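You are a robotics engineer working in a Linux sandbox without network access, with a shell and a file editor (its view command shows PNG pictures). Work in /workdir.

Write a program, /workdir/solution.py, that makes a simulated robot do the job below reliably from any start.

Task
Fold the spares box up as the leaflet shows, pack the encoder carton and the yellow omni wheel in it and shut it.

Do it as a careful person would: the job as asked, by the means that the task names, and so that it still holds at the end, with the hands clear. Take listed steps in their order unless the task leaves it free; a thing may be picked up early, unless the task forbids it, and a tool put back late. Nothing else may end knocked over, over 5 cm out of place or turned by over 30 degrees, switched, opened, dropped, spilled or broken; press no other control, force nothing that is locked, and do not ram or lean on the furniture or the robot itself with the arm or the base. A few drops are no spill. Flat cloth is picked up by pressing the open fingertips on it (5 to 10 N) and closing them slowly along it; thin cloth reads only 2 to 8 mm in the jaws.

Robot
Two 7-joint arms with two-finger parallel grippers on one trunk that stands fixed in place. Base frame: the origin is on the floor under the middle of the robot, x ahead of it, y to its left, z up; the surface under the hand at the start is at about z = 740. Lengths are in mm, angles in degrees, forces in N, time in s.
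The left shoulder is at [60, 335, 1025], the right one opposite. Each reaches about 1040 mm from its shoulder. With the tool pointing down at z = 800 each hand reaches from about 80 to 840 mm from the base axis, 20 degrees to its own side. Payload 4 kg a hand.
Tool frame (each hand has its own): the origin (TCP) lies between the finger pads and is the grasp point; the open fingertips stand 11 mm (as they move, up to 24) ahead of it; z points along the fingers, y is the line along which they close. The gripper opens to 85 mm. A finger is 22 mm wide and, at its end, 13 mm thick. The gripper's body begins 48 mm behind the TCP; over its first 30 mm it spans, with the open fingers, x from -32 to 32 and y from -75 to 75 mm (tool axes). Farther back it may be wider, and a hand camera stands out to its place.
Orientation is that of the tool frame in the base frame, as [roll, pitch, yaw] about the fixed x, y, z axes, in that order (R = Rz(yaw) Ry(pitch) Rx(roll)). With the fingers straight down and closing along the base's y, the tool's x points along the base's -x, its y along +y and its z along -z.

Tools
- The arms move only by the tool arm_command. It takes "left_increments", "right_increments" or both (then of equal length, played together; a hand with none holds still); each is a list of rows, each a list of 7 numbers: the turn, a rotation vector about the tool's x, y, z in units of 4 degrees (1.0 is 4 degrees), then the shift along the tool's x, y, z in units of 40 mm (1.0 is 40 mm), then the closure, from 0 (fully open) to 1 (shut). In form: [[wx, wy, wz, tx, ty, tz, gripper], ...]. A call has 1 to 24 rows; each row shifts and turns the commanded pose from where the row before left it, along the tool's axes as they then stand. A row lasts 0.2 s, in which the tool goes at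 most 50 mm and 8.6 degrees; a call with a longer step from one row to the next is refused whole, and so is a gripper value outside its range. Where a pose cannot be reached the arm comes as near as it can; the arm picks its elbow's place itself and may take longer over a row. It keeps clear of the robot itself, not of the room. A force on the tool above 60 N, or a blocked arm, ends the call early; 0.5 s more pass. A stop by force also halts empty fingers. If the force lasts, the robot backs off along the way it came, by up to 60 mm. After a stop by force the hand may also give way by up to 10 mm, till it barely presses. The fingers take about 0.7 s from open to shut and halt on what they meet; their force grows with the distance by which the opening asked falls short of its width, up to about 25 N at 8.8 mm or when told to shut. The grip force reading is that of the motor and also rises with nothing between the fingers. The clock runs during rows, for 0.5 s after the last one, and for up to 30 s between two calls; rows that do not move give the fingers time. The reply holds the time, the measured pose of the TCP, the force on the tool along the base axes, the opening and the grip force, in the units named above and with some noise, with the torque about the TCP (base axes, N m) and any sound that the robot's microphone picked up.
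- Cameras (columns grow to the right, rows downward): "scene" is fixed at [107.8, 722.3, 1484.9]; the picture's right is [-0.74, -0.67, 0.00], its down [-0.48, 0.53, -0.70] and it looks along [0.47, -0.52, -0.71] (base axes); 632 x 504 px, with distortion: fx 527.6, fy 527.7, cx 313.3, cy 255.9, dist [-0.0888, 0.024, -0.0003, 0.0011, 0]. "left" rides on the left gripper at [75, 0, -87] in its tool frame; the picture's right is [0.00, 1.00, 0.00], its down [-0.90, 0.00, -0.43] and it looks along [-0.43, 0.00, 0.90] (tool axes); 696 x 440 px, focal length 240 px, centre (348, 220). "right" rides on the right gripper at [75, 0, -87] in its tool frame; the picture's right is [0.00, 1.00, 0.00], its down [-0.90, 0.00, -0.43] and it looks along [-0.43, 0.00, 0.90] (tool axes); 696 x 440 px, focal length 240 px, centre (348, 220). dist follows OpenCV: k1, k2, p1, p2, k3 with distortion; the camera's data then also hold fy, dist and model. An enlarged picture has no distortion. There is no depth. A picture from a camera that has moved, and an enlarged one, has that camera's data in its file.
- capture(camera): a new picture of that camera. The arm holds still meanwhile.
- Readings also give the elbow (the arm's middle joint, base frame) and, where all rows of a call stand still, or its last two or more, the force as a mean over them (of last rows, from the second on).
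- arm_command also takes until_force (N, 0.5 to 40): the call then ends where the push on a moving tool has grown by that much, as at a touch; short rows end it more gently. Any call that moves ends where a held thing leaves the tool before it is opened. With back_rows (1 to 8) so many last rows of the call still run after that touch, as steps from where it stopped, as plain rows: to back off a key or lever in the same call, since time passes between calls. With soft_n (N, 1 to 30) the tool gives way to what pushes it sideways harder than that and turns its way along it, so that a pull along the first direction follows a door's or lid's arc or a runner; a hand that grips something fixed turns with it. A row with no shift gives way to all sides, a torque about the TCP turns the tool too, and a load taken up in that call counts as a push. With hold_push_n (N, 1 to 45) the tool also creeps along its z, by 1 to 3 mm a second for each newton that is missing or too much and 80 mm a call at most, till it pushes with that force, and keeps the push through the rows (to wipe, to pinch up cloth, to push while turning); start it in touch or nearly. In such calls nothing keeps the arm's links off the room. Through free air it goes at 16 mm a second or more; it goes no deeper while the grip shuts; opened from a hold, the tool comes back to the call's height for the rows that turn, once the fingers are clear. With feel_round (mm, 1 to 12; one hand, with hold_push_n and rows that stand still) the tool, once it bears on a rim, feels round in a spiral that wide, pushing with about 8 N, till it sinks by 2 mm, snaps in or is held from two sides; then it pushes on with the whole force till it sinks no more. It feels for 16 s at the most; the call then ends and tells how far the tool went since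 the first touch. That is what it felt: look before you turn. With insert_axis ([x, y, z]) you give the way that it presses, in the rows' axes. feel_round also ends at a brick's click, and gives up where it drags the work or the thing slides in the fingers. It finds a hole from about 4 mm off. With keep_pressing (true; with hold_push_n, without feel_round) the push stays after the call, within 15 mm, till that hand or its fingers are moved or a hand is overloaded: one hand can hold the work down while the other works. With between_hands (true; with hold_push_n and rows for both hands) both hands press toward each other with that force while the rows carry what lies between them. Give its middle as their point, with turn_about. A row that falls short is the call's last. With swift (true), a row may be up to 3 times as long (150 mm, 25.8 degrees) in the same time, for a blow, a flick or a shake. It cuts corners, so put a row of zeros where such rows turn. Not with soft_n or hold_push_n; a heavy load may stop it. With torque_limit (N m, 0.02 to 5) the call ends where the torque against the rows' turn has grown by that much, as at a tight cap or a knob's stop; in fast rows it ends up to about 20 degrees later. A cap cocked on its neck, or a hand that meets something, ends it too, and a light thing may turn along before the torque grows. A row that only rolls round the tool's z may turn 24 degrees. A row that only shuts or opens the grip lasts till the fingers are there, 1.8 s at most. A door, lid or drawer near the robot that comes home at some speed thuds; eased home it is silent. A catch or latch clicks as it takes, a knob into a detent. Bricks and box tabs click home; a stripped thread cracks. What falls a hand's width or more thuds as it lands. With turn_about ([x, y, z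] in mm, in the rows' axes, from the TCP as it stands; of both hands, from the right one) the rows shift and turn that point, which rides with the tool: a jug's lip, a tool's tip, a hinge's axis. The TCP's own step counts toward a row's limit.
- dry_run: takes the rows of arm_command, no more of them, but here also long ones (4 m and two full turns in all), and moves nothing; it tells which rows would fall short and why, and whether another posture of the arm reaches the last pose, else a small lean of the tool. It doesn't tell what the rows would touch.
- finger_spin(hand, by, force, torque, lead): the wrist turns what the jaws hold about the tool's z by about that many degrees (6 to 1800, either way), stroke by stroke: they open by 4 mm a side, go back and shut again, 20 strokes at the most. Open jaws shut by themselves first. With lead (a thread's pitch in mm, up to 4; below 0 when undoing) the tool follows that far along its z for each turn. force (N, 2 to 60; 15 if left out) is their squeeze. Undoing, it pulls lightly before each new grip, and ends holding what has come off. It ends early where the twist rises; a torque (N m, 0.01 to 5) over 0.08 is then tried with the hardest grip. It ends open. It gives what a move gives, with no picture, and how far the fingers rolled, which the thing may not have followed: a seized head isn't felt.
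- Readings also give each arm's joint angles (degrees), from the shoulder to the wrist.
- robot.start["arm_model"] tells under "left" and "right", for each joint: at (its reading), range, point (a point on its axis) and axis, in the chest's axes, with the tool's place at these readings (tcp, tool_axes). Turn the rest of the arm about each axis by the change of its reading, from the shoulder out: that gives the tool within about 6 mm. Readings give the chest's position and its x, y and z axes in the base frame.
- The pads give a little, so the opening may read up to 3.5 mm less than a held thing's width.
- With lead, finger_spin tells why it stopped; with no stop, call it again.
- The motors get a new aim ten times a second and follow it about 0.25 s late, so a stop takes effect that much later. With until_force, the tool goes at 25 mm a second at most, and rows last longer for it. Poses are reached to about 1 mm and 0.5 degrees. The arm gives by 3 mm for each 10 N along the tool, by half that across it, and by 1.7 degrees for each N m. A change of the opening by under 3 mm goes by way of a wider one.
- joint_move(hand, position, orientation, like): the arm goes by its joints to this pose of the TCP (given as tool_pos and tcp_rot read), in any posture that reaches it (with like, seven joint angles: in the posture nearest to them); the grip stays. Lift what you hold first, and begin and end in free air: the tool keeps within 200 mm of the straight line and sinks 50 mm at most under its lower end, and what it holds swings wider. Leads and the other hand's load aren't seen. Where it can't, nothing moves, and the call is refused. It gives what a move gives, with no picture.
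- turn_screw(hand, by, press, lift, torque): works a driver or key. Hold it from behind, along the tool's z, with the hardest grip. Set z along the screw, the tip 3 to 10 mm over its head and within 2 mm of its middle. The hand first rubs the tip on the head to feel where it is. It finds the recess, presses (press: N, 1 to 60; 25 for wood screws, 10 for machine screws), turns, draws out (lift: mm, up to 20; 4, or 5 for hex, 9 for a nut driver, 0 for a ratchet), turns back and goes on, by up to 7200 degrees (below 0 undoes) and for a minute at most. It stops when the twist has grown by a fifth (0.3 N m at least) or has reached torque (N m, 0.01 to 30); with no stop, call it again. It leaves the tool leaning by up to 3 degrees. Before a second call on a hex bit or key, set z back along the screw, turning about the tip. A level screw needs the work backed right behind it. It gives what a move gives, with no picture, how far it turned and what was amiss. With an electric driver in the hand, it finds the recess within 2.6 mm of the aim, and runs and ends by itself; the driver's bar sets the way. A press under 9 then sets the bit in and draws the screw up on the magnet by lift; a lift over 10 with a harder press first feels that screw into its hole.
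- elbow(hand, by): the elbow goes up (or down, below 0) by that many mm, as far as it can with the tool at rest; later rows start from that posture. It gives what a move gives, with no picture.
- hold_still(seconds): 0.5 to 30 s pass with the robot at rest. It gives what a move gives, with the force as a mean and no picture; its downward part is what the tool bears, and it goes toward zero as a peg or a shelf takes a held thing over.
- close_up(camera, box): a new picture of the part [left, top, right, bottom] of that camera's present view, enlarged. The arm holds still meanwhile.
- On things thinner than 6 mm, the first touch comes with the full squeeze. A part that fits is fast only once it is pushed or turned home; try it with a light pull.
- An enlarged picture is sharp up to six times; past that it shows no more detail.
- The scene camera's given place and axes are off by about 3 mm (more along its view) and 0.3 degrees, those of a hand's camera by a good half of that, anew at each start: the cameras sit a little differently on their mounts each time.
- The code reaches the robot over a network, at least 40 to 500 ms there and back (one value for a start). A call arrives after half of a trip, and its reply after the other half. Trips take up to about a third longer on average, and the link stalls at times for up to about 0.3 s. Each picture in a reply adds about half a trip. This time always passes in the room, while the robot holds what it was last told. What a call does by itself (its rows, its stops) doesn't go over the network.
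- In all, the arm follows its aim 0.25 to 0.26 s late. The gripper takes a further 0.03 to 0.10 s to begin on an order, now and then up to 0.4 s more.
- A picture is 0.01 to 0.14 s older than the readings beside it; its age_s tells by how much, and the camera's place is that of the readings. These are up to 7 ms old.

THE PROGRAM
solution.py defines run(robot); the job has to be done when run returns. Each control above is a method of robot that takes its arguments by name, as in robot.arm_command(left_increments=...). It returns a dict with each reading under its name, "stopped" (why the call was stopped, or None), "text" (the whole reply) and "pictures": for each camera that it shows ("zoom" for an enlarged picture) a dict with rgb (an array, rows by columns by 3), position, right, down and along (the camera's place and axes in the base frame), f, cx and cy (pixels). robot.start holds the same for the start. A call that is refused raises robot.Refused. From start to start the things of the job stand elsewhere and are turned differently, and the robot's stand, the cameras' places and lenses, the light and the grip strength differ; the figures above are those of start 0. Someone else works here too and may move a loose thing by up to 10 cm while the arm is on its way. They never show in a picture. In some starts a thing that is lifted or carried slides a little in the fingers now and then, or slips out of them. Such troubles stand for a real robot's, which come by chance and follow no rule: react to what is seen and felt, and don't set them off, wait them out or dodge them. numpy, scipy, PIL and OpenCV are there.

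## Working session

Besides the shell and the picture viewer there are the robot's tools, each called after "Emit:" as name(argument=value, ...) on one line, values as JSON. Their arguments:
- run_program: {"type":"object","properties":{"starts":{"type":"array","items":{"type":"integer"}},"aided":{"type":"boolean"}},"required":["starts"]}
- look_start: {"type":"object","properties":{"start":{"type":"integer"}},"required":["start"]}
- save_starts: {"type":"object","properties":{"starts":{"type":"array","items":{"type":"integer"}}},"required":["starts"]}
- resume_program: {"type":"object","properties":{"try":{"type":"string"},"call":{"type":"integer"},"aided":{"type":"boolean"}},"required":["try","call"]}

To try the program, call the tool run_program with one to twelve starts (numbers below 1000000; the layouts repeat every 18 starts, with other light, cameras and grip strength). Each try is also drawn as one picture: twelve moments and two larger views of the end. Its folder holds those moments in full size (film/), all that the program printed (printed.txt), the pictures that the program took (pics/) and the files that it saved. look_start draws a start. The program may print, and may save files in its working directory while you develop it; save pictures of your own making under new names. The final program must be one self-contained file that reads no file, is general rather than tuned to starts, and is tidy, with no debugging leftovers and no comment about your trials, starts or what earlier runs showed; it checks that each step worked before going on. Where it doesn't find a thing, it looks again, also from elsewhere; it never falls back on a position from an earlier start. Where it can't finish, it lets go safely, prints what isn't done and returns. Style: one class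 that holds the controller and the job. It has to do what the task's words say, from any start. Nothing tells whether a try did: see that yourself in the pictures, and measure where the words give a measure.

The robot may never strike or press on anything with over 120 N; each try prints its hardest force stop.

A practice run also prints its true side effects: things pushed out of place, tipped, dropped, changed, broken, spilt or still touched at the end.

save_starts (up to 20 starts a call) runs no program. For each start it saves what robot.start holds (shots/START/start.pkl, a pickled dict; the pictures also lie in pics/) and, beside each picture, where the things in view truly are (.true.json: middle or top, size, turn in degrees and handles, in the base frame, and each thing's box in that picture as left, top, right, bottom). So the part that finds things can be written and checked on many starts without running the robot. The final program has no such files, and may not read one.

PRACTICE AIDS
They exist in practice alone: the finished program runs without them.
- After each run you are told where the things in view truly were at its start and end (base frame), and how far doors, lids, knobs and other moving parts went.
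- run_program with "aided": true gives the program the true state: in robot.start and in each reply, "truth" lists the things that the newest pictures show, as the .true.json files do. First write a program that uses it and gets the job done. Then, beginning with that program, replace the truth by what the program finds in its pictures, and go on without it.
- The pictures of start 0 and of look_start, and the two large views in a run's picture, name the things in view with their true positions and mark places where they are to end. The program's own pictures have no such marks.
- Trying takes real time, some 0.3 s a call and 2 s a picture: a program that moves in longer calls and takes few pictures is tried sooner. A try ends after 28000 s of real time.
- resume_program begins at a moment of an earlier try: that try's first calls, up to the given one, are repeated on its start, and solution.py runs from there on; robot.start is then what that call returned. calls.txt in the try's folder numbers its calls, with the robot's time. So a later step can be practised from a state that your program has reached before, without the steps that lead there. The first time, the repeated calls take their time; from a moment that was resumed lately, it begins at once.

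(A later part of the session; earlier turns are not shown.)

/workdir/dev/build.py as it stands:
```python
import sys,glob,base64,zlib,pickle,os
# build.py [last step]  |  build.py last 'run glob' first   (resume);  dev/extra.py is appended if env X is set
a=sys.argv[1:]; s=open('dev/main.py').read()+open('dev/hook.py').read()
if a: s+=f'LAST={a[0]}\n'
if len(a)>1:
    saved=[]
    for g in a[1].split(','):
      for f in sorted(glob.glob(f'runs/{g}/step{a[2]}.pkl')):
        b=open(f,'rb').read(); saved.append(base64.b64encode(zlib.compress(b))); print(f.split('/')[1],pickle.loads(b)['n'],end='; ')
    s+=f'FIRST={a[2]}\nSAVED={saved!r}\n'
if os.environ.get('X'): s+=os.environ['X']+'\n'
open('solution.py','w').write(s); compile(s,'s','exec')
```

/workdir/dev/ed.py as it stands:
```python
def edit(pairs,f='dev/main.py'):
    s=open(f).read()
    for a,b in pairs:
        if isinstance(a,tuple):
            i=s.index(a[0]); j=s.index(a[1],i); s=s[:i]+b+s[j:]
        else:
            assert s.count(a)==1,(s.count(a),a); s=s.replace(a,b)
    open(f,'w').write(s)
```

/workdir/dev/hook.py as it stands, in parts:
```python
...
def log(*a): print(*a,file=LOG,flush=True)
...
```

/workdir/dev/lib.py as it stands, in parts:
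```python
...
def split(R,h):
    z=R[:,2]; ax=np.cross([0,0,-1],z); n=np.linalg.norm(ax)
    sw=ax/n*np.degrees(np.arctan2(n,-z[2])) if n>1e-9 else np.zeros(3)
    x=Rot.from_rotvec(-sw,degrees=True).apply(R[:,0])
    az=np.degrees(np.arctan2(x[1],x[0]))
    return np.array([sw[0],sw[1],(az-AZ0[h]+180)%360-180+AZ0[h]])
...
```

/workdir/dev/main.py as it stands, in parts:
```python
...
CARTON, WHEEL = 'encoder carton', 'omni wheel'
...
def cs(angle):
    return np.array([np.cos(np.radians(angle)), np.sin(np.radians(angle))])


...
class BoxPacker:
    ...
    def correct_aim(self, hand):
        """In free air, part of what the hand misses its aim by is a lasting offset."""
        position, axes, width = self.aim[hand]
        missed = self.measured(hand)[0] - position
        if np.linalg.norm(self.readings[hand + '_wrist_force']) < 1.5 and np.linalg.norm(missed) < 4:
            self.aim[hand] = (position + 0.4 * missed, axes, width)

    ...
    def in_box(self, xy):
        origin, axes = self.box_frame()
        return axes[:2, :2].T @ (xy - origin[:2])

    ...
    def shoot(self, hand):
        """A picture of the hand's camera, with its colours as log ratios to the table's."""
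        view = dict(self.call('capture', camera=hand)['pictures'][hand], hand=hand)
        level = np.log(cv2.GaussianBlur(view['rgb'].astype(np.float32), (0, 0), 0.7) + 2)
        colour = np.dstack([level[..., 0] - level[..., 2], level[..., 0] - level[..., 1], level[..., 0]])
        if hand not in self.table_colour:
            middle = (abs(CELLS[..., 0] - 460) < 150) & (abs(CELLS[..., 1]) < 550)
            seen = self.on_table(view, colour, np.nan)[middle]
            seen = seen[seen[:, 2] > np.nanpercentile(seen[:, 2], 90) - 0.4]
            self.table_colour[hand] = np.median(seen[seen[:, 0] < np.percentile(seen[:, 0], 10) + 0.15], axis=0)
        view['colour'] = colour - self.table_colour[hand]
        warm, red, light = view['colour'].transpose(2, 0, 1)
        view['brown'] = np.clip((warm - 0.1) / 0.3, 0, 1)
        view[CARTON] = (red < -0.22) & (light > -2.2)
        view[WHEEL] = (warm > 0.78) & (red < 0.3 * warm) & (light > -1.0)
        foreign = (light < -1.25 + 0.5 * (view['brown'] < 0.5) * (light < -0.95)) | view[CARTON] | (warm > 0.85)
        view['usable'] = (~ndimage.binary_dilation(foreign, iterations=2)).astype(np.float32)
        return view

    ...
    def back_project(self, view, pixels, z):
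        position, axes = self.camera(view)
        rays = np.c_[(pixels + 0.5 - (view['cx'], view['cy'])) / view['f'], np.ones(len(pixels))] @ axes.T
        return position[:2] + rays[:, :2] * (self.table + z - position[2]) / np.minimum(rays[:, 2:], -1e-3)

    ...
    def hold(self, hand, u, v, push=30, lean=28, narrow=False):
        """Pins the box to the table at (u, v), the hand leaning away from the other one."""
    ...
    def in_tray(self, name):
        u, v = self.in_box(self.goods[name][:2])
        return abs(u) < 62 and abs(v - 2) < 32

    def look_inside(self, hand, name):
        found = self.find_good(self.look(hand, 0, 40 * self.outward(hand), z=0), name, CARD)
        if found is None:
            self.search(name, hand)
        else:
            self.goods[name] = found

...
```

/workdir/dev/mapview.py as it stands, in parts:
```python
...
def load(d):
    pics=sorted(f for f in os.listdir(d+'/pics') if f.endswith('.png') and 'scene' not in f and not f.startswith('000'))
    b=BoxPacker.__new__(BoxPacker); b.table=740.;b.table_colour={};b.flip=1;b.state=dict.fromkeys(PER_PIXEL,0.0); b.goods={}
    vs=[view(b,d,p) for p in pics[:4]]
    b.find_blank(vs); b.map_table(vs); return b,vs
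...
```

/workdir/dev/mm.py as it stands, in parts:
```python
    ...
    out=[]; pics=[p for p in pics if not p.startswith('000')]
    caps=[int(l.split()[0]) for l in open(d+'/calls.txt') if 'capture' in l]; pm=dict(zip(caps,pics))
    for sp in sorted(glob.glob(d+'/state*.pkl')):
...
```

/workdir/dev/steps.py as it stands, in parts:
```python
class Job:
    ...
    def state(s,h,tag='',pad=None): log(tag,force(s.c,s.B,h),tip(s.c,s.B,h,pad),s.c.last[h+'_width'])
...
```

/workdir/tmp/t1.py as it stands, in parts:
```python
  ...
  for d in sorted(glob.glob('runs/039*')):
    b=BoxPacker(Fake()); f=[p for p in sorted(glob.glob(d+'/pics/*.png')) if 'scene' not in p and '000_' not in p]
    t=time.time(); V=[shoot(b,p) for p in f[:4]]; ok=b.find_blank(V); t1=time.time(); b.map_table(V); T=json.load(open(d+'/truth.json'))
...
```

Emit:
run_program(starts=[71,49,55,56,59,62], aided=true)

```text
start 71: the program ran to its end; ended at 328 s after 148 calls; force stops 0; side effects: none; picture: runs/071_start71/film.png
truly, at the start (base frame, mm): spares box middle [351.0, -14.0, 741.0], turned -28.0 degrees; encoder carton middle [327.0, 329.0, 749.0], turned 38.0 degrees; spares box inside top [352.0, -13.0, 743.0], turned -28.0 degrees; yellow omni wheel middle [371.0, -307.0, 748.0], turned -48.0 degrees; spares box lid flap middle [456.0, 185.0, 741.0], turned to 0.0 degrees (shut 90.0, open 0.0); spares box right lid wing middle [508.0, 82.0, 741.0], turned to 0.0 degrees (shut 90.0, open 0.0); spares box lid middle [423.0, 123.0, 741.0], turned to -0.0 degrees (shut 90.0, open 0.0); spares box left lid wing middle [342.0, 169.0, 741.0], turned to 0.0 degrees (shut 90.0, open 0.0); spares box back wall middle [388.0, 57.0, 741.0], turned to -0.0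 degrees (shut 90.0, open 0.0); spares box right back ear middle [481.0, 7.0, 741.0], turned to 0.0 degrees (shut 90.0, open 0.0); spares box right front ear middle [406.0, -136.0, 741.0], turned to -0.0 degrees (shut 90.0, open 0.0); orange ball middle [609.0, -372.0, 765.0], turned 87.0 degrees; spares box right side middle [444.0, -63.0, 741.0], turned to -0.0 degrees (shut 90.0, open 0.0); spares box left back ear middle [295.0, 105.0, 741.0], turned to 0.0 degrees (shut 90.0, open 0.0); ball dish middle [609.0, -372.0, 749.0], turned -96.0 degrees; leaflet middle [766.0, 4.0, 873.0], turned -90.0 degrees
truly, at the end (base frame, mm): spares box middle [466.0, 0.0, 741.0], turned 0.0 degrees; encoder carton middle [301.0, -208.0, 749.0], turned 37.0 degrees; spares box inside top [466.0, 1.0, 743.0], turned 0.0 degrees; yellow omni wheel middle [371.0, -307.0, 748.0], turned -48.0 degrees; orange ball middle [609.0, -372.0, 765.0], turned 87.0 degrees; ball dish middle [609.0, -372.0, 749.0], turned -96.0 degrees; spares box lid flap middle [466.0, 225.0, 742.0], turned to 0.0 degrees (shut 90.0, open 0.0); duct tape middle [780.0, 450.0, 764.0], turned -90.0 degrees; spares box left lid wing middle [373.0, 158.0, 742.0], turned to 0.0 degrees (shut 90.0, open 0.0); spares box lid middle [466.0, 155.0, 742.0], turned to -0.1 degrees (shut 90.0, open 0.0); sticky notes middle [790.0, -550.0, 745.0], turned -76.0 degrees
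truly, parts that move: spares box lid flap turns from 90 (shut) to 0 (open) degrees: 0 at the start, 0 to 0 on the way, 0 at the end; spares box right lid wing turns from 90 (shut) to 0 (open) degrees: 0 at the start, 0 to 0 on the way, 0 at the end; spares box lid turns from 90 (shut) to 0 (open) degrees: -0 at the start, -0.5 to -0 on the way, -0.1 at the end; spares box left lid wing turns from 90 (shut) to 0 (open) degrees: 0 at the start, 0 to 0 on the way, 0 at the end; spares box back wall turns from 90 (shut) to 0 (open) degrees: -0 at the start, -0.1 to 4.1 on the way, 0.1 at the end; spares box right back ear turns from 90 (shut) to 0 (open) degrees: 0 at the start, -27.9 to 156 on the way, 84.8 at the end; spares box right front ear turns from 90 (shut) to 0 (open) degrees: -0 at the start, -27.9 to 155.5 on the way, 89.6 at the end; spares box right side turns from 90 (shut) to 0 (open) degrees: -0 at the start, -0 to 146.6 on the way, 89.7 at the end
The box is folded, packed and shut.

start 49: the program ran to its end; ended at 359 s after 170 calls; force stops 0; side effects: none; picture: runs/071_start49/film.png
truly, at the start (base frame, mm): spares box middle [492.0, 23.0, 741.0], turned -33.0 degrees; encoder carton middle [304.0, 183.0, 749.0], turned -110.0 degrees; spares box inside top [493.0, 25.0, 743.0], turned -33.0 degrees; yellow omni wheel middle [310.0, -202.0, 748.0], turned -61.0 degrees; orange ball middle [539.0, -219.0, 765.0], turned 56.0 degrees; ball dish middle [539.0, -219.0, 749.0], turned -127.0 degrees; spares box left lid wing middle [500.0, 207.0, 741.0], turned to 0.0 degrees (shut 90.0, open 0.0); spares box left back ear middle [448.0, 148.0, 741.0], turned to 0.0 degrees (shut 90.0, open 0.0); spares box lid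 middle [577.0, 153.0, 741.0], turned to -0.0 degrees (shut 90.0, open 0.0); spares box right front ear middle [535.0, -103.0, 741.0], turned to -0.0 degrees (shut 90.0, open 0.0); spares box lid flap middle [616.0, 212.0, 741.0], turned to 0.0 degrees (shut 90.0, open 0.0); spares box back wall middle [536.0, 91.0, 741.0], turned to -0.0 degrees (shut 90.0, open 0.0); spares box inner wall middle [419.0, -88.0, 741.0], turned to 0.0 degrees (shut 90.0, open 0.0); spares box wall top middle [434.0, -66.0, 741.0], turned to -0.0 degrees (shut 90.0, open 0.0); spares box left side middle [404.0, 81.0, 741.0], turned to -0.0 degrees (shut 90.0, open 0.0); spares box front wall middle [448.0, -44.0, 741.0], turned to -0.0 degrees (shut 90.0, open 0.0)
truly, at the end (base frame, mm): spares box middle [478.0, 20.0, 741.0], turned 0.0 degrees; encoder carton middle [420.0, -250.0, 749.0], turned -110.0 degrees; spares box inside top [478.0, 22.0, 743.0], turned 0.0 degrees; yellow omni wheel middle [310.0, -202.0, 748.0], turned -61.0 degrees; spares box lid flap middle [477.0, 246.0, 741.0], turned to 0.0 degrees (shut 90.0, open 0.0); orange ball middle [539.0, -219.0, 765.0], turned 56.0 degrees; ball dish middle [539.0, -219.0, 749.0], turned -127.0 degrees; spares box left lid wing middle [383.0, 178.0, 742.0], turned to 0.0 degrees (shut 90.0, open 0.0); spares box lid middle [477.0, 176.0, 742.0], turned to -0.0 degrees (shut 90.0, open 0.0); spares box right lid wing middle [571.0, 179.0, 742.0], turned to -0.0 degrees (shut 90.0, open 0.0)
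truly, parts that move: spares box left lid wing turns from 90 (shut) to 0 (open) degrees: 0 at the start, 0 to 0 on the way, 0 at the end; spares box left back ear turns from 90 (shut) to 0 (open) degrees: 0 at the start, -51.8 to 157.2 on the way, 85.3 at the end; spares box lid turns from 90 (shut) to 0 (open) degrees: -0 at the start, -0.6 to -0 on the way, -0 at the end; spares box right front ear turns from 90 (shut) to 0 (open) degrees: -0 at the start, -27.3 to 155 on the way, 89.6 at the end; spares box lid flap turns from 90 (shut) to 0 (open) degrees: 0 at the start, 0 to 0 on the way, 0 at the end; spares box back wall turns from 90 (shut) to 0 (open) degrees: -0 at the start, -0.1 to 4.5 on the way, 0 at the end; spares box inner wall turns from 90 (shut) to 0 (open) degrees: 0 at the start, 0 to 110.3 on the way, 98.7 at the end; spares box wall top turns from 90 (shut) to 0 (open) degrees: -0 at the start, -0 to 98.5 on the way, 80.3 at the end
The box is folded, packed and shut.

start 55: the program ran to its end; ended at 429 s after 227 calls; force stops 0; side effects: none; picture: runs/071_start55/film.png
truly, at the start (base frame, mm): spares box middle [527.0, -140.0, 741.0], turned -26.0 degrees; encoder carton middle [428.0, 237.0, 749.0], turned 74.0 degrees; spares box inside top [528.0, -138.0, 743.0], turned -26.0 degrees; yellow omni wheel middle [349.0, -251.0, 748.0], turned 79.0 degrees; spares box left lid wing middle [511.0, 43.0, 741.0], turned to 0.0 degrees (shut 90.0, open 0.0); orange ball middle [499.0, -358.0, 765.0], turned 69.0 degrees; spares box wall top middle [481.0, -237.0, 741.0], turned to -0.0 degrees (shut 90.0, open 0.0); spares box lid flap middle [625.0, 64.0, 741.0], turned to 0.0 degrees (shut 90.0, open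 0.0); spares box inner wall middle [470.0, -261.0, 741.0], turned to 0.0 degrees (shut 90.0, open 0.0); spares box front wall middle [493.0, -212.0, 741.0], turned to -0.0 degrees (shut 90.0, open 0.0); spares box right front ear middle [586.0, -260.0, 741.0], turned to -0.0 degrees (shut 90.0, open 0.0); spares box lid middle [594.0, 0.0, 741.0], turned to -0.0 degrees (shut 90.0, open 0.0); ball dish middle [499.0, -358.0, 749.0], turned -114.0 degrees; spares box left front ear middle [397.0, -169.0, 741.0], turned to -0.0 degrees (shut 90.0, open 0.0); spares box left back ear middle [467.0, -23.0, 741.0], turned to 0.0 degrees (shut 90.0, open 0.0); spares box right side middle [622.0, -185.0, 741.0], turned to -0.0 degrees (shut 90.0, open 0.0)
truly, at the end (base frame, mm): spares box middle [474.0, -4.0, 741.0], turned 180.0 degrees; encoder carton middle [428.0, 237.0, 749.0], turned 74.0 degrees; spares box inside top [474.0, -6.0, 743.0], turned 180.0 degrees; yellow omni wheel middle [354.0, 313.0, 748.0], turned 78.0 degrees; orange ball middle [499.0, -358.0, 765.0], turned 69.0 degrees; ball dish middle [499.0, -358.0, 749.0], turned -114.0 degrees; spares box lid flap middle [472.0, -230.0, 742.0], turned to 0.0 degrees (shut 90.0, open 0.0); spares box right lid wing middle [378.0, -161.0, 742.0], turned to 0.0 degrees (shut 90.0, open 0.0); spares box lid middle [472.0, -159.0, 742.0], turned to -0.1 degrees (shut 90.0, open 0.0)
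truly, parts that move: spares box left lid wing turns from 90 (shut) to 0 (open) degrees: 0 at the start, 0 to 0 on the way, 0 at the end; spares box wall top turns from 90 (shut) to 0 (open) degrees: -0 at the start, -0 to 99.7 on the way, 82.3 at the end; spares box lid flap turns from 90 (shut) to 0 (open) degrees: 0 at the start, 0 to 0 on the way, 0 at the end; spares box inner wall turns from 90 (shut) to 0 (open) degrees: 0 at the start, -0.5 to 109.3 on the way, 96.8 at the end; spares box front wall turns from 90 (shut) to 0 (open) degrees: -0 at the start, -0.1 to 90.4 on the way, 89.4 at the end; spares box right front ear turns from 90 (shut) to 0 (open) degrees: -0 at the start, -56.8 to 157.1 on the way, 89.6 at the end; spares box lid turns from 90 (shut) to 0 (open) degrees: -0 at the start, -1 to -0 on the way, -0.1 at the end; spares box left front ear turns from 90 (shut) to 0 (open) degrees: -0 at the start, -25.4 to 155.6 on the way, 89.6 at the end
The box is folded, packed and shut.

start 56: the program ran to its end; ended at 372 s after 182 calls; force stops 0; side effects: none; picture: runs/071_start56/film.png
truly, at the start (base frame, mm): spares box middle [420.0, -173.0, 741.0], turned -67.0 degrees; encoder carton middle [452.0, 152.0, 749.0], turned -175.0 degrees; spares box inside top [422.0, -173.0, 743.0], turned -67.0 degrees; yellow omni wheel middle [580.0, -318.0, 748.0], turned 140.0 degrees; spares box right side middle [461.0, -270.0, 741.0], turned to -0.0 degrees (shut 90.0, open 0.0); spares box right front ear middle [385.0, -302.0, 741.0], turned to -0.0 degrees (shut 90.0, open 0.0); spares box right back ear middle [534.0, -240.0, 741.0], turned to 0.0 degrees (shut 90.0, open 0.0); spares box front wall middle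 [346.0, -204.0, 741.0], turned to -0.0 degrees (shut 90.0, open 0.0); spares box wall top middle [321.0, -214.0, 741.0], turned to -0.0 degrees (shut 90.0, open 0.0); orange ball middle [602.0, -442.0, 765.0], turned 96.0 degrees; spares box back wall middle [495.0, -142.0, 741.0], turned to -0.0 degrees (shut 90.0, open 0.0); spares box inner wall middle [297.0, -224.0, 741.0], turned to -0.0 degrees (shut 90.0, open 0.0); spares box left back ear middle [454.0, -46.0, 741.0], turned to 0.0 degrees (shut 90.0, open 0.0); spares box left lid wing middle [530.0, -26.0, 741.0], turned to 0.0 degrees (shut 90.0, open 0.0); spares box right lid wing middle [602.0, -199.0, 741.0], turned to 0.0 degrees (shut 90.0, open 0.0); ball dish middle [602.0, -442.0, 749.0], turned -87.0 degrees
truly, at the end (base frame, mm): spares box middle [472.0, -12.0, 741.0], turned 0.0 degrees; encoder carton middle [371.0, -259.0, 749.0], turned -175.0 degrees; spares box inside top [472.0, -10.0, 743.0], turned 0.0 degrees; yellow omni wheel middle [580.0, -318.0, 748.0], turned 140.0 degrees; orange ball middle [602.0, -442.0, 765.0], turned 96.0 degrees; ball dish middle [602.0, -442.0, 749.0], turned -87.0 degrees; spares box lid flap middle [472.0, 214.0, 742.0], turned to -0.0 degrees (shut 90.0, open 0.0); spares box left lid wing middle [378.0, 146.0, 742.0], turned to 0.0 degrees (shut 90.0, open 0.0); spares box lid middle [472.0, 143.0, 742.0], turned to -0.0 degrees (shut 90.0, open 0.0)
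truly, parts that move: spares box right side turns from 90 (shut) to 0 (open) degrees: -0 at the start, -0 to 146.7 on the way, 88.8 at the end; spares box right front ear turns from 90 (shut) to 0 (open) degrees: -0 at the start, -27.9 to 155.4 on the way, 89.6 at the end; spares box right back ear turns from 90 (shut) to 0 (open) degrees: 0 at the start, -27.9 to 154.5 on the way, 83.5 at the end; spares box front wall turns from 90 (shut) to 0 (open) degrees: -0 at the start, -0.1 to 90.6 on the way, 89.5 at the end; spares box wall top turns from 90 (shut) to 0 (open) degrees: -0 at the start, -0 to 102.5 on the way, 80.7 at the end; spares box back wall turns from 90 (shut) to 0 (open) degrees: -0 at the start, -0.1 to 5.4 on the way, 0 at the end; spares box inner wall turns from 90 (shut) to 0 (open) degrees: -0 at the start, -0 to 109.9 on the way, 98.3 at the end; spares box left back ear turns from 90 (shut) to 0 (open) degrees: 0 at the start, -51.8 to 157.2 on the way, 85.3 at the end
The box is folded, packed and shut.

start 59: the program ran to its end; ended at 382 s after 181 calls; force stops 0; side effects: none; picture: runs/071_start59/film.png
truly, at the start (base frame, mm): spares box middle [460.0, -23.0, 741.0], turned -35.0 degrees; encoder carton middle [457.0, 270.0, 749.0], turned -50.0 degrees; spares box inside top [461.0, -22.0, 743.0], turned -35.0 degrees; yellow omni wheel middle [368.0, -185.0, 748.0], turned 44.0 degrees; spares box left lid wing middle [473.0, 160.0, 741.0], turned to 0.0 degrees (shut 90.0, open 0.0); spares box right front ear middle [498.0, -151.0, 741.0], turned to -0.0 degrees (shut 90.0, open 0.0); spares box lid flap middle [589.0, 161.0, 741.0], turned to 0.0 degrees (shut 90.0, open 0.0); spares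 box lid middle [549.0, 104.0, 741.0], turned to -0.0 degrees (shut 90.0, open 0.0); spares box left back ear middle [419.0, 102.0, 741.0], turned to 0.0 degrees (shut 90.0, open 0.0); spares box right side middle [546.0, -84.0, 741.0], turned to -0.0 degrees (shut 90.0, open 0.0); spares box back wall middle [506.0, 42.0, 741.0], turned to -0.0 degrees (shut 90.0, open 0.0); orange ball middle [498.0, -363.0, 765.0], turned 57.0 degrees; spares box wall top middle [398.0, -111.0, 741.0], turned to -0.0 degrees (shut 90.0, open 0.0); spares box inner wall middle [383.0, -133.0, 741.0], turned to 0.0 degrees (shut 90.0, open 0.0); spares box front wall middle [414.0, -89.0, 741.0], turned to -0.0 degrees (shut 90.0, open 0.0); spares box right lid wing middle [627.0, 52.0, 741.0], turned to 0.0 degrees (shut 90.0, open 0.0)
truly, at the end (base frame, mm): spares box middle [474.0, -3.0, 741.0], turned -1.0 degrees; encoder carton middle [461.0, -255.0, 749.0], turned -49.0 degrees; spares box inside top [474.0, -2.0, 743.0], turned -1.0 degrees; yellow omni wheel middle [370.0, -257.0, 748.0], turned 44.0 degrees; orange ball middle [498.0, -363.0, 765.0], turned 57.0 degrees; ball dish middle [498.0, -363.0, 749.0], turned -126.0 degrees; spares box lid flap middle [478.0, 222.0, 742.0], turned to -0.0 degrees (shut 90.0, open 0.0); spares box left lid wing middle [383.0, 156.0, 742.0], turned to 0.0 degrees (shut 90.0, open 0.0); spares box lid middle [477.0, 152.0, 742.0], turned to -0.1 degrees (shut 90.0, open 0.0)
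truly, parts that move: spares box left lid wing turns from 90 (shut) to 0 (open) degrees: 0 at the start, 0 to 0 on the way, 0 at the end; spares box right front ear turns from 90 (shut) to 0 (open) degrees: -0 at the start, -27.9 to 154.8 on the way, 89.6 at the end; spares box lid flap turns from 90 (shut) to 0 (open) degrees: 0 at the start, 0 to 0 on the way, -0 at the end; spares box lid turns from 90 (shut) to 0 (open) degrees: -0 at the start, -0.6 to -0 on the way, -0.1 at the end; spares box left back ear turns from 90 (shut) to 0 (open) degrees: 0 at the start, -50.4 to 155.7 on the way, 84.7 at the end; spares box right side turns from 90 (shut) to 0 (open) degrees: -0 at the start, -0 to 146.7 on the way, 89.6 at the end; spares box back wall turns from 90 (shut) to 0 (open) degrees: -0 at the start, -0 to 4.2 on the way, 0.1 at the end; spares box wall top turns from 90 (shut) to 0 (open) degrees: -0 at the start, -0 to 99.9 on the way, 81.6 at the end
The box is folded, packed and shut.

start 62: the program ran to its end; ended at 369 s after 179 calls; force stops 0; side effects: none; picture: runs/071_start62/film.png
truly, at the start (base frame, mm): spares box middle [518.0, -120.0, 741.0], turned -106.0 degrees; encoder carton middle [397.0, 139.0, 749.0], turned -121.0 degrees; spares box inside top [520.0, -120.0, 743.0], turned -106.0 degrees; yellow omni wheel middle [491.0, -352.0, 748.0], turned -141.0 degrees; spares box right back ear middle [565.0, -243.0, 741.0], turned to 0.0 degrees (shut 90.0, open 0.0); orange ball middle [662.0, -477.0, 765.0], turned 131.0 degrees; spares box right lid wing middle [643.0, -254.0, 741.0], turned to 0.0 degrees (shut 90.0, open 0.0); spares box right side middle [489.0, -221.0, 741.0], turned to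 -0.0 degrees (shut 90.0, open 0.0); ball dish middle [662.0, -477.0, 749.0], turned -52.0 degrees; spares box right front ear middle [410.0, -197.0, 741.0], turned to -0.0 degrees (shut 90.0, open 0.0); spares box back wall middle [595.0, -142.0, 741.0], turned to -0.0 degrees (shut 90.0, open 0.0); spares box left front ear middle [469.0, 4.0, 741.0], turned to -0.0 degrees (shut 90.0, open 0.0); spares box lid middle [667.0, -164.0, 741.0], turned to -0.0 degrees (shut 90.0, open 0.0); spares box inner wall middle [390.0, -82.0, 741.0], turned to 0.0 degrees (shut 90.0, open 0.0); spares box wall top middle [416.0, -89.0, 741.0], turned to -0.0 degrees (shut 90.0, open 0.0); spares box lid flap middle [735.0, -184.0, 741.0], turned to 0.0 degrees (shut 90.0, open 0.0)
truly, at the end (base frame, mm): spares box middle [507.0, -15.0, 741.0], turned 178.0 degrees; encoder carton middle [425.0, 265.0, 749.0], turned -120.0 degrees; spares box inside top [507.0, -17.0, 743.0], turned 178.0 degrees; yellow omni wheel middle [390.0, 189.0, 748.0], turned -126.0 degrees; orange ball middle [662.0, -477.0, 765.0], turned 131.0 degrees; ball dish middle [662.0, -477.0, 749.0], turned -52.0 degrees; spares box lid flap middle [500.0, -241.0, 742.0], turned to -0.0 degrees (shut 90.0, open 0.0); spares box right lid wing middle [408.0, -170.0, 742.0], turned to 0.0 degrees (shut 90.0, open 0.0); spares box lid middle [502.0, -171.0, 742.0], turned to -0.0 degrees (shut 90.0, open 0.0)
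truly, parts that move: spares box right back ear turns from 90 (shut) to 0 (open) degrees: 0 at the start, -57.2 to 155.2 on the way, 84.2 at the end; spares box right lid wing turns from 90 (shut) to 0 (open) degrees: 0 at the start, 0 to 0 on the way, 0 at the end; spares box right side turns from 90 (shut) to 0 (open) degrees: -0 at the start, -0 to 154.3 on the way, 90 at the end; spares box right front ear turns from 90 (shut) to 0 (open) degrees: -0 at the start, -57.3 to 158.2 on the way, 89.6 at the end; spares box back wall turns from 90 (shut) to 0 (open) degrees: -0 at the start, -0.1 to 4.2 on the way, 0 at the end; spares box left front ear turns from 90 (shut) to 0 (open) degrees: -0 at the start, -27.9 to 155.2 on the way, 89.6 at the end; spares box lid turns from 90 (shut) to 0 (open) degrees: -0 at the start, -0.6 to -0 on the way, -0 at the end; spares box inner wall turns from 90 (shut) to 0 (open) degrees: 0 at the start, 0 to 110.3 on the way, 97.5 at the end
The box is folded, packed and shut.
```

```bash
cd /workdir && cat > dev/fr.sh <<'E'
for d in runs/$1_start*; do echo "## ${d#runs/}: "; awk '/ (close_front|roll_inner_wall|_jam) / || (/ after_stop / && f) {f=1; if ($3=="after_stop") printf "STOP "; else {s=$0; sub(/.*\] /,"",s); sub(/ hold.*/,"",s); printf "%s ", s}} / lock_front / {printf "L "} / look /{if(f) {printf "| "; f=0}}' $d/forces.txt | cut -c1-400; sed -n '/step 3/,/step 4/p' $d/log.txt | grep -E "JAM|RETRY|TROUBLE|front=" | sed 's/.*err //' | tr '\n' ';'; echo; done
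E
sh dev/fr.sh 071
```

```text
## 071_start49: 
38.3 39.0 39.0 39.2 53.1 48.3 47.9 47.9 47.5 47.5 60.4 | 38.5 38.6 38.5 32.3 STOP 35.0 16.2 9.6 9.9 9.9 29.5 | 
[ 0.3  2.  -0.3] front=1/0 top=7/11 inner=4;RETRY crease_front () 1;[-0.4  3.  -0.5] front=27/30 top=30 inner=28/4;JAM width 48.3;JAM squeezed 47.9;JAM squeezed 47.5;[ 0.1  1.8 -0.3] front=55/50 top=27/45 inner=25/13;RETRY lock_front () 1;
## 071_start55: 
38.3 38.3 38.3 38.3 53.9 37.1 STOP 34.8 14.0 35.6 15.4 35.7 60.7 | 38.0 38.0 38.0 34.6 14.5 STOP 14.5 9.5 9.5 9.5 29.8 | 
[-0.3 -0.7  0.4] front=2/0 top=5/12 inner=7;RETRY crease_front () 1;[ 0.2 -3.2  0.5] front=27/31 top=27 inner=31/3;JAM width 34.8;JAM squeezed 14.0;JAM squeezed 15.4;[ 0.1 -3.   0.3] front=39/51 top=76/54 inner=49/53;RETRY lock_front () 1;
## 071_start56: 
37.6 38.6 38.1 38.6 53.5 40.4 18.9 36.4 17.4 36.1 59.9 | 38.5 38.8 38.8 35.6 17.2 11.1 10.4 10.9 9.8 29.7 | 
[-0.2  2.  -0.1] front=27/31 top=33 inner=26/2;JAM width 40.4;JAM squeezed 18.9;JAM squeezed 17.4;[-0.1  2.6  0.1] front=38/50 top=74/54 inner=52/50;RETRY lock_front () 1;
## 071_start59: 
38.6 39.0 39.0 39.0 53.3 36.9 60.5 | 37.9 38.6 38.6 34.3 16.4 9.8 10.0 9.8 30.6 | 
[ 0.1  1.3 -0.3] front=-0/0 top=4/12 inner=8;RETRY crease_front () 1;[ 0.6  1.4 -0.3] front=27/30 top=33 inner=25/2;JAM width 36.9;[0.7 0.6 0.1] front=17/49 top=77/54 inner=54/28;RETRY lock_front () 1;
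## 071_start62: 
37.6 37.9 37.5 38.7 53.6 48.0 47.4 47.4 47.4 47.4 60.8 | 38.4 38.9 38.9 34.9 16.1 9.5 9.9 9.6 29.7 | 
[-0.2 -3.7  0. ] front=27/30 top=30 inner=28/2;JAM width 48.0;JAM squeezed 47.4;JAM squeezed 47.4;[-0.1 -3.  -0.1] front=35/50 top=40/45 inner=41/14;RETRY lock_front () 1;
## 071_start71: 
38.3 38.7 38.7 37.0 52.8 48.2 47.1 47.6 47.0 47.0 60.1 | 38.5 38.5 38.5 34.1 16.5 9.3 9.8 9.5 30.1 | 
[0.4 2.1 0.4] front=28/30 top=32 inner=28/3;JAM width 48.2;JAM squeezed 47.1;JAM squeezed 47.0;[0.8 1.8 0.4] front=36/51 top=39/45 inner=41/13;RETRY lock_front () 1;
```

```bash
cd /workdir && sed -n '/step 7/,$p' runs/069_start69/log.txt | cut -c1-190 | head -60; cat dev/x_slip.py; ls runs/069_start69/fit* | tail -12
```

```text
== step 7 pack_wheel from call 233
236 omni wheel [313.9 167.3  45.9  45.9] ([314.0, 166.0, 748.0], 176.0) [-159. -204.]
TROUBLE forced slip 239 omni wheel -30
246 551s look 0.04 [472.2 -37.4 269.7] err [ 0.2 -1.4 -0.3]
246 omni wheel [448.9  -9.1 146.9  40.2] ([452.0, -9.0, 765.0], 177.0) [-23.4 -28.2]
250 561s look 0.04 [472.2 -37.2 269.7] err [ 0.2 -1.2 -0.3]
250 omni wheel [450.2  -8.9 173.1  36.9] ([452.0, -9.0, 765.0], 177.0) [-22.1 -28.2]
RETRY pack ('omni wheel', -21) 1
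253 565s look 0.04 [472.2 -37.4 269.6] err [ 0.2 -1.4 -0.4]
253 omni wheel [449.3  -8.9 148.2  38.7] ([452.0, -9.0, 765.0], 177.0) [-23.1 -28.3]
TROUBLE forced slip 257 omni wheel -26
264 583s look 0.04 [475.7 -36.1 269.4] err [ 0.7 -1.1 -0.6]
264 omni wheel [455.7 -16.5 179.5  47.6] ([456.0, -15.0, 751.0], -171.0) [-20.2 -19.4]
268 593s look 0.04 [475.8 -36.3 269.4] err [ 0.8 -1.3 -0.6]
268 omni wheel [455.9 -16.1   8.5  48.4] ([456.0, -15.0, 751.0], -171.0) [-20.1 -19.9]
RETRY pack ('omni wheel', -21) 2
271 596s look 0.05 [475.6 -36.  269.4] err [ 0.6 -1.  -0.6]
271 omni wheel [455.7 -16.    0.   48.5] ([456.0, -15.0, 751.0], -171.0) [-20.1 -19.8]
TROUBLE forced slip 275 omni wheel -35
282 615s look 0.04 [479.1 -35.2 269. ] err [ 0.1 -1.2 -0. ]
282 omni wheel None ([453.0, -1.0, 769.0], -177.0) False
284 omni wheel None ([453.0, -1.0, 769.0], -177.0) False
296 644s look 0.04 [479.3 -35.4 269. ] err [ 0.3 -1.4 -0. ]
296 omni wheel None ([453.0, -1.0, 769.0], -177.0) False
298 omni wheel None ([453.0, -1.0, 769.0], -177.0) False
RETRY pack ('omni wheel', -21) 3
309 omni wheel None ([453.0, -1.0, 769.0], -177.0) False
311 omni wheel None ([453.0, -1.0, 769.0], -177.0) False
321 omni wheel None ([453.0, -1.0, 769.0], -177.0) False
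323 omni wheel None ([453.0, -1.0, 769.0], -177.0) False
333 omni wheel None ([453.0, -1.0, 769.0], -177.0) False
335 omni wheel None ([453.0, -1.0, 769.0], -177.0) False
345 omni wheel None ([453.0, -1.0, 769.0], -177.0) False
347 omni wheel None ([453.0, -1.0, 769.0], -177.0) False
357 omni wheel None ([453.0, -1.0, 769.0], -177.0) False
359 omni wheel None ([453.0, -1.0, 769.0], -177.0) False
369 omni wheel None ([453.0, -1.0, 769.0], -177.0) False
371 omni wheel None ([453.0, -1.0, 769.0], -177.0) False
381 omni wheel None ([453.0, -1.0, 769.0], -177.0) False
383 omni wheel None ([453.0, -1.0, 769.0], -177.0) False
393 omni wheel None ([453.0, -1.0, 769.0], -177.0) False
395 omni wheel None ([453.0, -1.0, 769.0], -177.0) False
TROUBLE 403 pack the omni wheel cannot be picked up
406 834s look 0.04 [479.  -35.4 269. ] err [-0.  -1.4  0. ]
RETRY pack ('omni wheel', -21) 4
409 omni wheel None ([453.0, -1.0, 769.0], -177.0) False
411 omni wheel None ([453.0, -1.0, 769.0], -177.0) False
421 omni wheel None ([453.0, -1.0, 769.0], -177.0) False
423 omni wheel None ([453.0, -1.0, 769.0], -177.0) False
433 omni wheel None ([453.0, -1.0, 769.0], -177.0) False
435 omni wheel None ([453.0, -1.0, 769.0], -177.0) False
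445 omni wheel None ([453.0, -1.0, 769.0], -177.0) False
447 omni wheel None ([453.0, -1.0, 769.0], -177.0) False
457 omni wheel None ([453.0, -1.0, 769.0], -177.0) False
459 omni wheel None ([453.0, -1.0, 769.0], -177.0) False
469 omni wheel None ([453.0, -1.0, 769.0], -177.0) False
471 omni wheel None ([453.0, -1.0, 769.0], -177.0) False
481 omni wheel None ([453.0, -1.0, 769.0], -177.0) False
483 omni wheel None ([453.0, -1.0, 769.0], -177.0) False
493 omni wheel None ([453.0, -1.0, 769.0], -177.0) False
_rng=np.random.default_rng()
_left={CARTON:[(-35,0)],WHEEL:[(-32,-22),(-32,-22),(-36,-15)]}
def _carry(s,name,hand,way,down):
    if s.clear_z>150 and _left[name]:
        v=_rng.uniform(*_left[name].pop(0)); log('TROUBLE forced slip',s.n,name,round(v))
        at=s.in_box(way[-2][0][:2])[1]
        s.move(hand,way[:-2]+[s.shifted(way[-2],v-at,0)],25)
        s.carrying=False; s.move(hand,[(None,None,s.readings[hand+'_width']+8),STAY])
        s.dropped=True; s.goods[name][:2]=s.aim[hand][0][:2]; s.release(hand,s.aim[hand][2]); return
    return BoxPacker.carry(s,name,hand,way,down)
Dev.carry=_carry
runs/069_start69/fit227.png
runs/069_start69/fit233.png
runs/069_start69/fit246.png
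runs/069_start69/fit250.png
runs/069_start69/fit253.png
runs/069_start69/fit264.png
runs/069_start69/fit268.png
runs/069_start69/fit271.png
runs/069_start69/fit282.png
runs/069_start69/fit296.png
runs/069_start69/fit406.png
runs/069_start69/fit506.png
```

```bash
cd /workdir && python3 -c "
from PIL import Image
W=Image.new('RGB',(1500,1000))
for i,n in enumerate(('246','250','264','282','296','406')): W.paste(Image.open(f'runs/069_start69/fit{n}.png').crop((230,60,450,280)).resize((500,500),Image.LANCZOS),((i%3)*500,(i//3)*500))
W.save('/tmp/a.png')"
```

```text
(no output)
```

View /tmp/a.png

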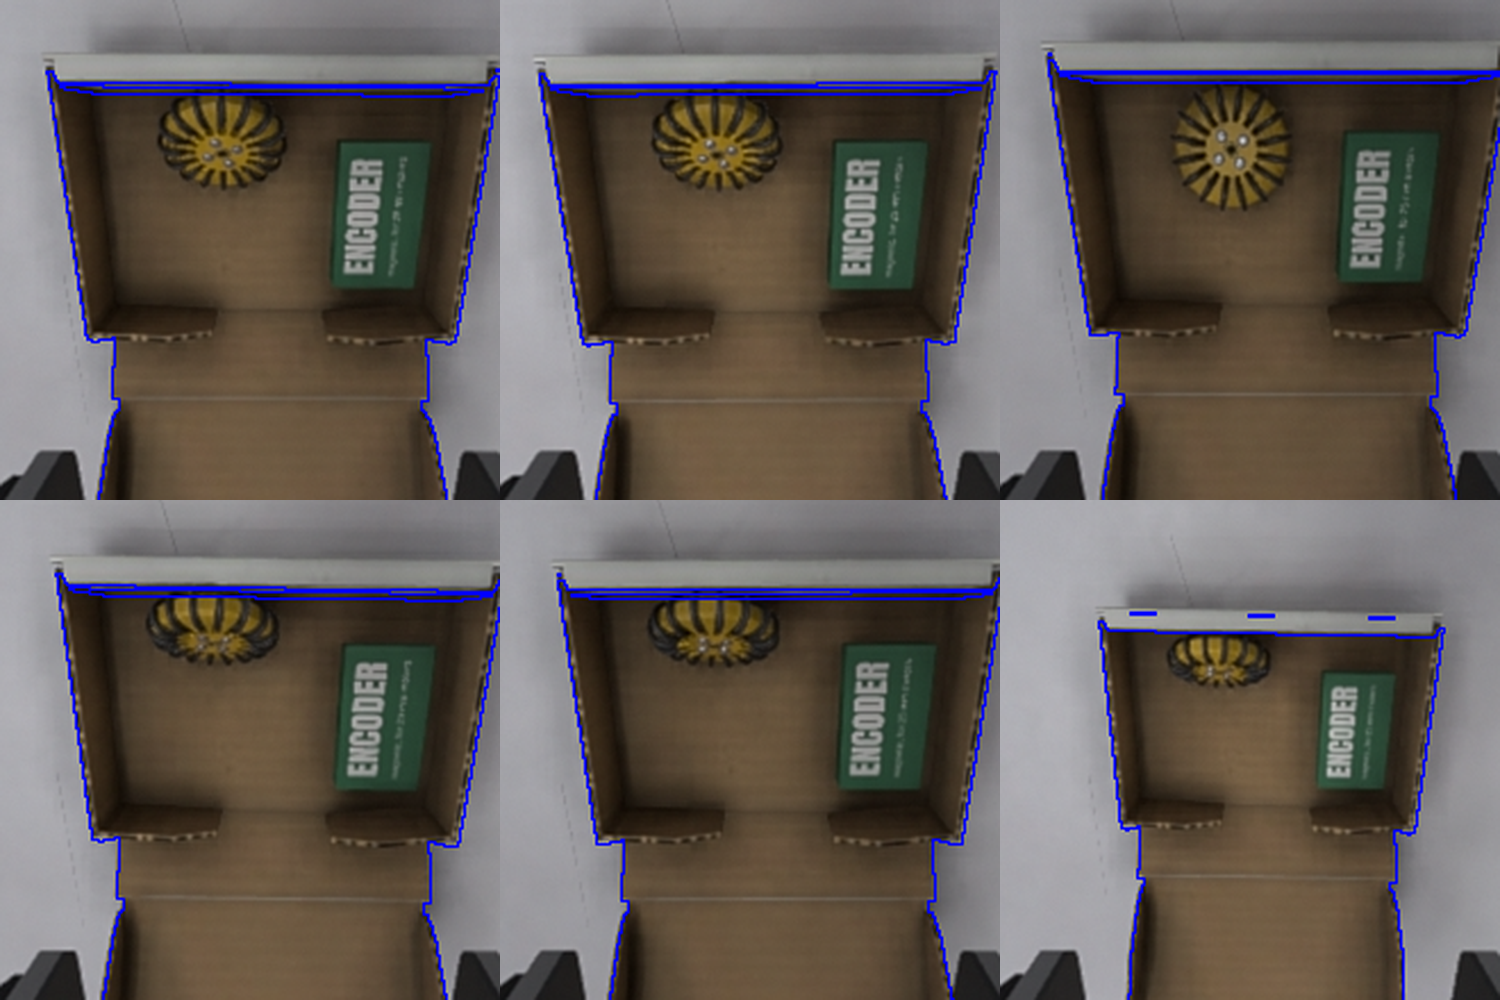

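```bash
cd /workdir && cat > /tmp/t.py <<'E'
import sys,pickle,json,glob,numpy as np,cv2
sys.path.insert(0,'dev')
from main import *
from PIL import Image
d='runs/069_start69/'
calls=[l.split() for l in open(d+'calls.txt')]
caps=[int(c[0]) for c in calls if c[-1]=='capture']
pics=sorted(f for f in glob.glob(d+'pics/*.png') if not f.split('/')[-1].startswith('000'))
print(len(caps),len(pics))
for n in (246,282,296,406):
    f=pics[caps.index(n)]; hand='left' if 'left' in f else 'right'
    j=json.load(open(f[:-3]+'json')); j=j.get('camera',j) if isinstance(j.get('camera'),dict) else j
    pic={k:np.array(j[k]) if isinstance(j[k],list) else j[k] for k in ('position','right','down','along','f','cx','cy')}; pic['rgb']=np.array(Image.open(f).convert('RGB'))
    s=BoxPacker.__new__(BoxPacker); vars(s).update(pickle.load(open(d+'step7.pkl','rb'))); vars(s).update(pickle.load(open(d+f'state{n}.pkl','rb')))
    s.call=lambda *a,**k:{'pictures':{hand:pic}}
    v=s.shoot(hand); m=v[WHEEL]; gap=int(np.clip(2000/(v['position'][2]-743),2,14))
    labels,count=ndimage.label(cv2.dilate(m.astype(np.uint8),np.ones((gap,gap),np.uint8)))
    for l in range(1,count+1):
        px=np.argwhere(m&(labels==l))[:,::-1].astype(np.int32)
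        if len(px)<5: continue
        hull=cv2.convexHull(px)[:,0]; o=[s.back_project(v,hull,3+h).astype(np.float32) for h in (8,14)]
        a,c=cv2.intersectConvexConvex(*o); print(n,len(px),round(a/3136,2),c is not None and s.in_box(np.array(cv2.minAreaRect(c)[0])))
E
python3 /tmp/t.py
```

```text
154 154
246 1110 0.47 [-23.41613894 -28.19729196]
282 676 0.3 [-27.70158448 -34.83469376]
296 641 0.28 [-29.97328371 -35.04249377]
406 449 0.26 [-29.83458123 -33.51027513]
```

```bash
cd /workdir && cat > /tmp/e.py <<'E'
import sys; sys.path.insert(0,'dev')
from ed import edit
edit([("if 0.3 < area / (length * width) < 1.7:","if (0.15 if z else 0.3) < area / (length * width) < 1.7:"),
("""                self.look_inside(hand, name)
            x, y = self.goods[name][:2]
""","""                self.look_inside(hand, name)
                inside = self.in_tray(name, 14)
                # the fingers keep off the front wall, at which the good may lean
                short = -30 - self.in_box(self.goods[name][:2])[1]
                self.goods[name][:2] += inside * max(short, 0) * cs(self.state['heading'])
            x, y = self.goods[name][:2]
"""),
("""    def in_tray(self, name):
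        u, v = self.in_box(self.goods[name][:2])
        return abs(u) < 62 and abs(v - 2) < 32
""","""    def in_tray(self, name, spare=0):
        u, v = self.in_box(self.goods[name][:2])
        return abs(u) < 62 + spare and abs(v - 2) < 32 + spare
"""),
("inside = self.in_tray(name)\n        hand = self.front","inside = self.in_tray(name, 14)\n        hand = self.front"),
])
E
python3 /tmp/e.py; sed -i 's/_left={CARTON:\[(-35,0)\],WHEEL:\[(-32,-22),(-32,-22),(-36,-15)\]}/_left={CARTON:[(-45,-25)],WHEEL:[(-38,-32),(-38,-32),(-45,-30)]}/' dev/x_slip.py; head -3 dev/x_slip.py; X="$(cat dev/x_slip.py)" python3 dev/build.py
```

```text
_rng=np.random.default_rng()
_left={CARTON:[(-45,-25)],WHEEL:[(-38,-32),(-38,-32),(-45,-30)]}
def _carry(s,name,hand,way,down):
```

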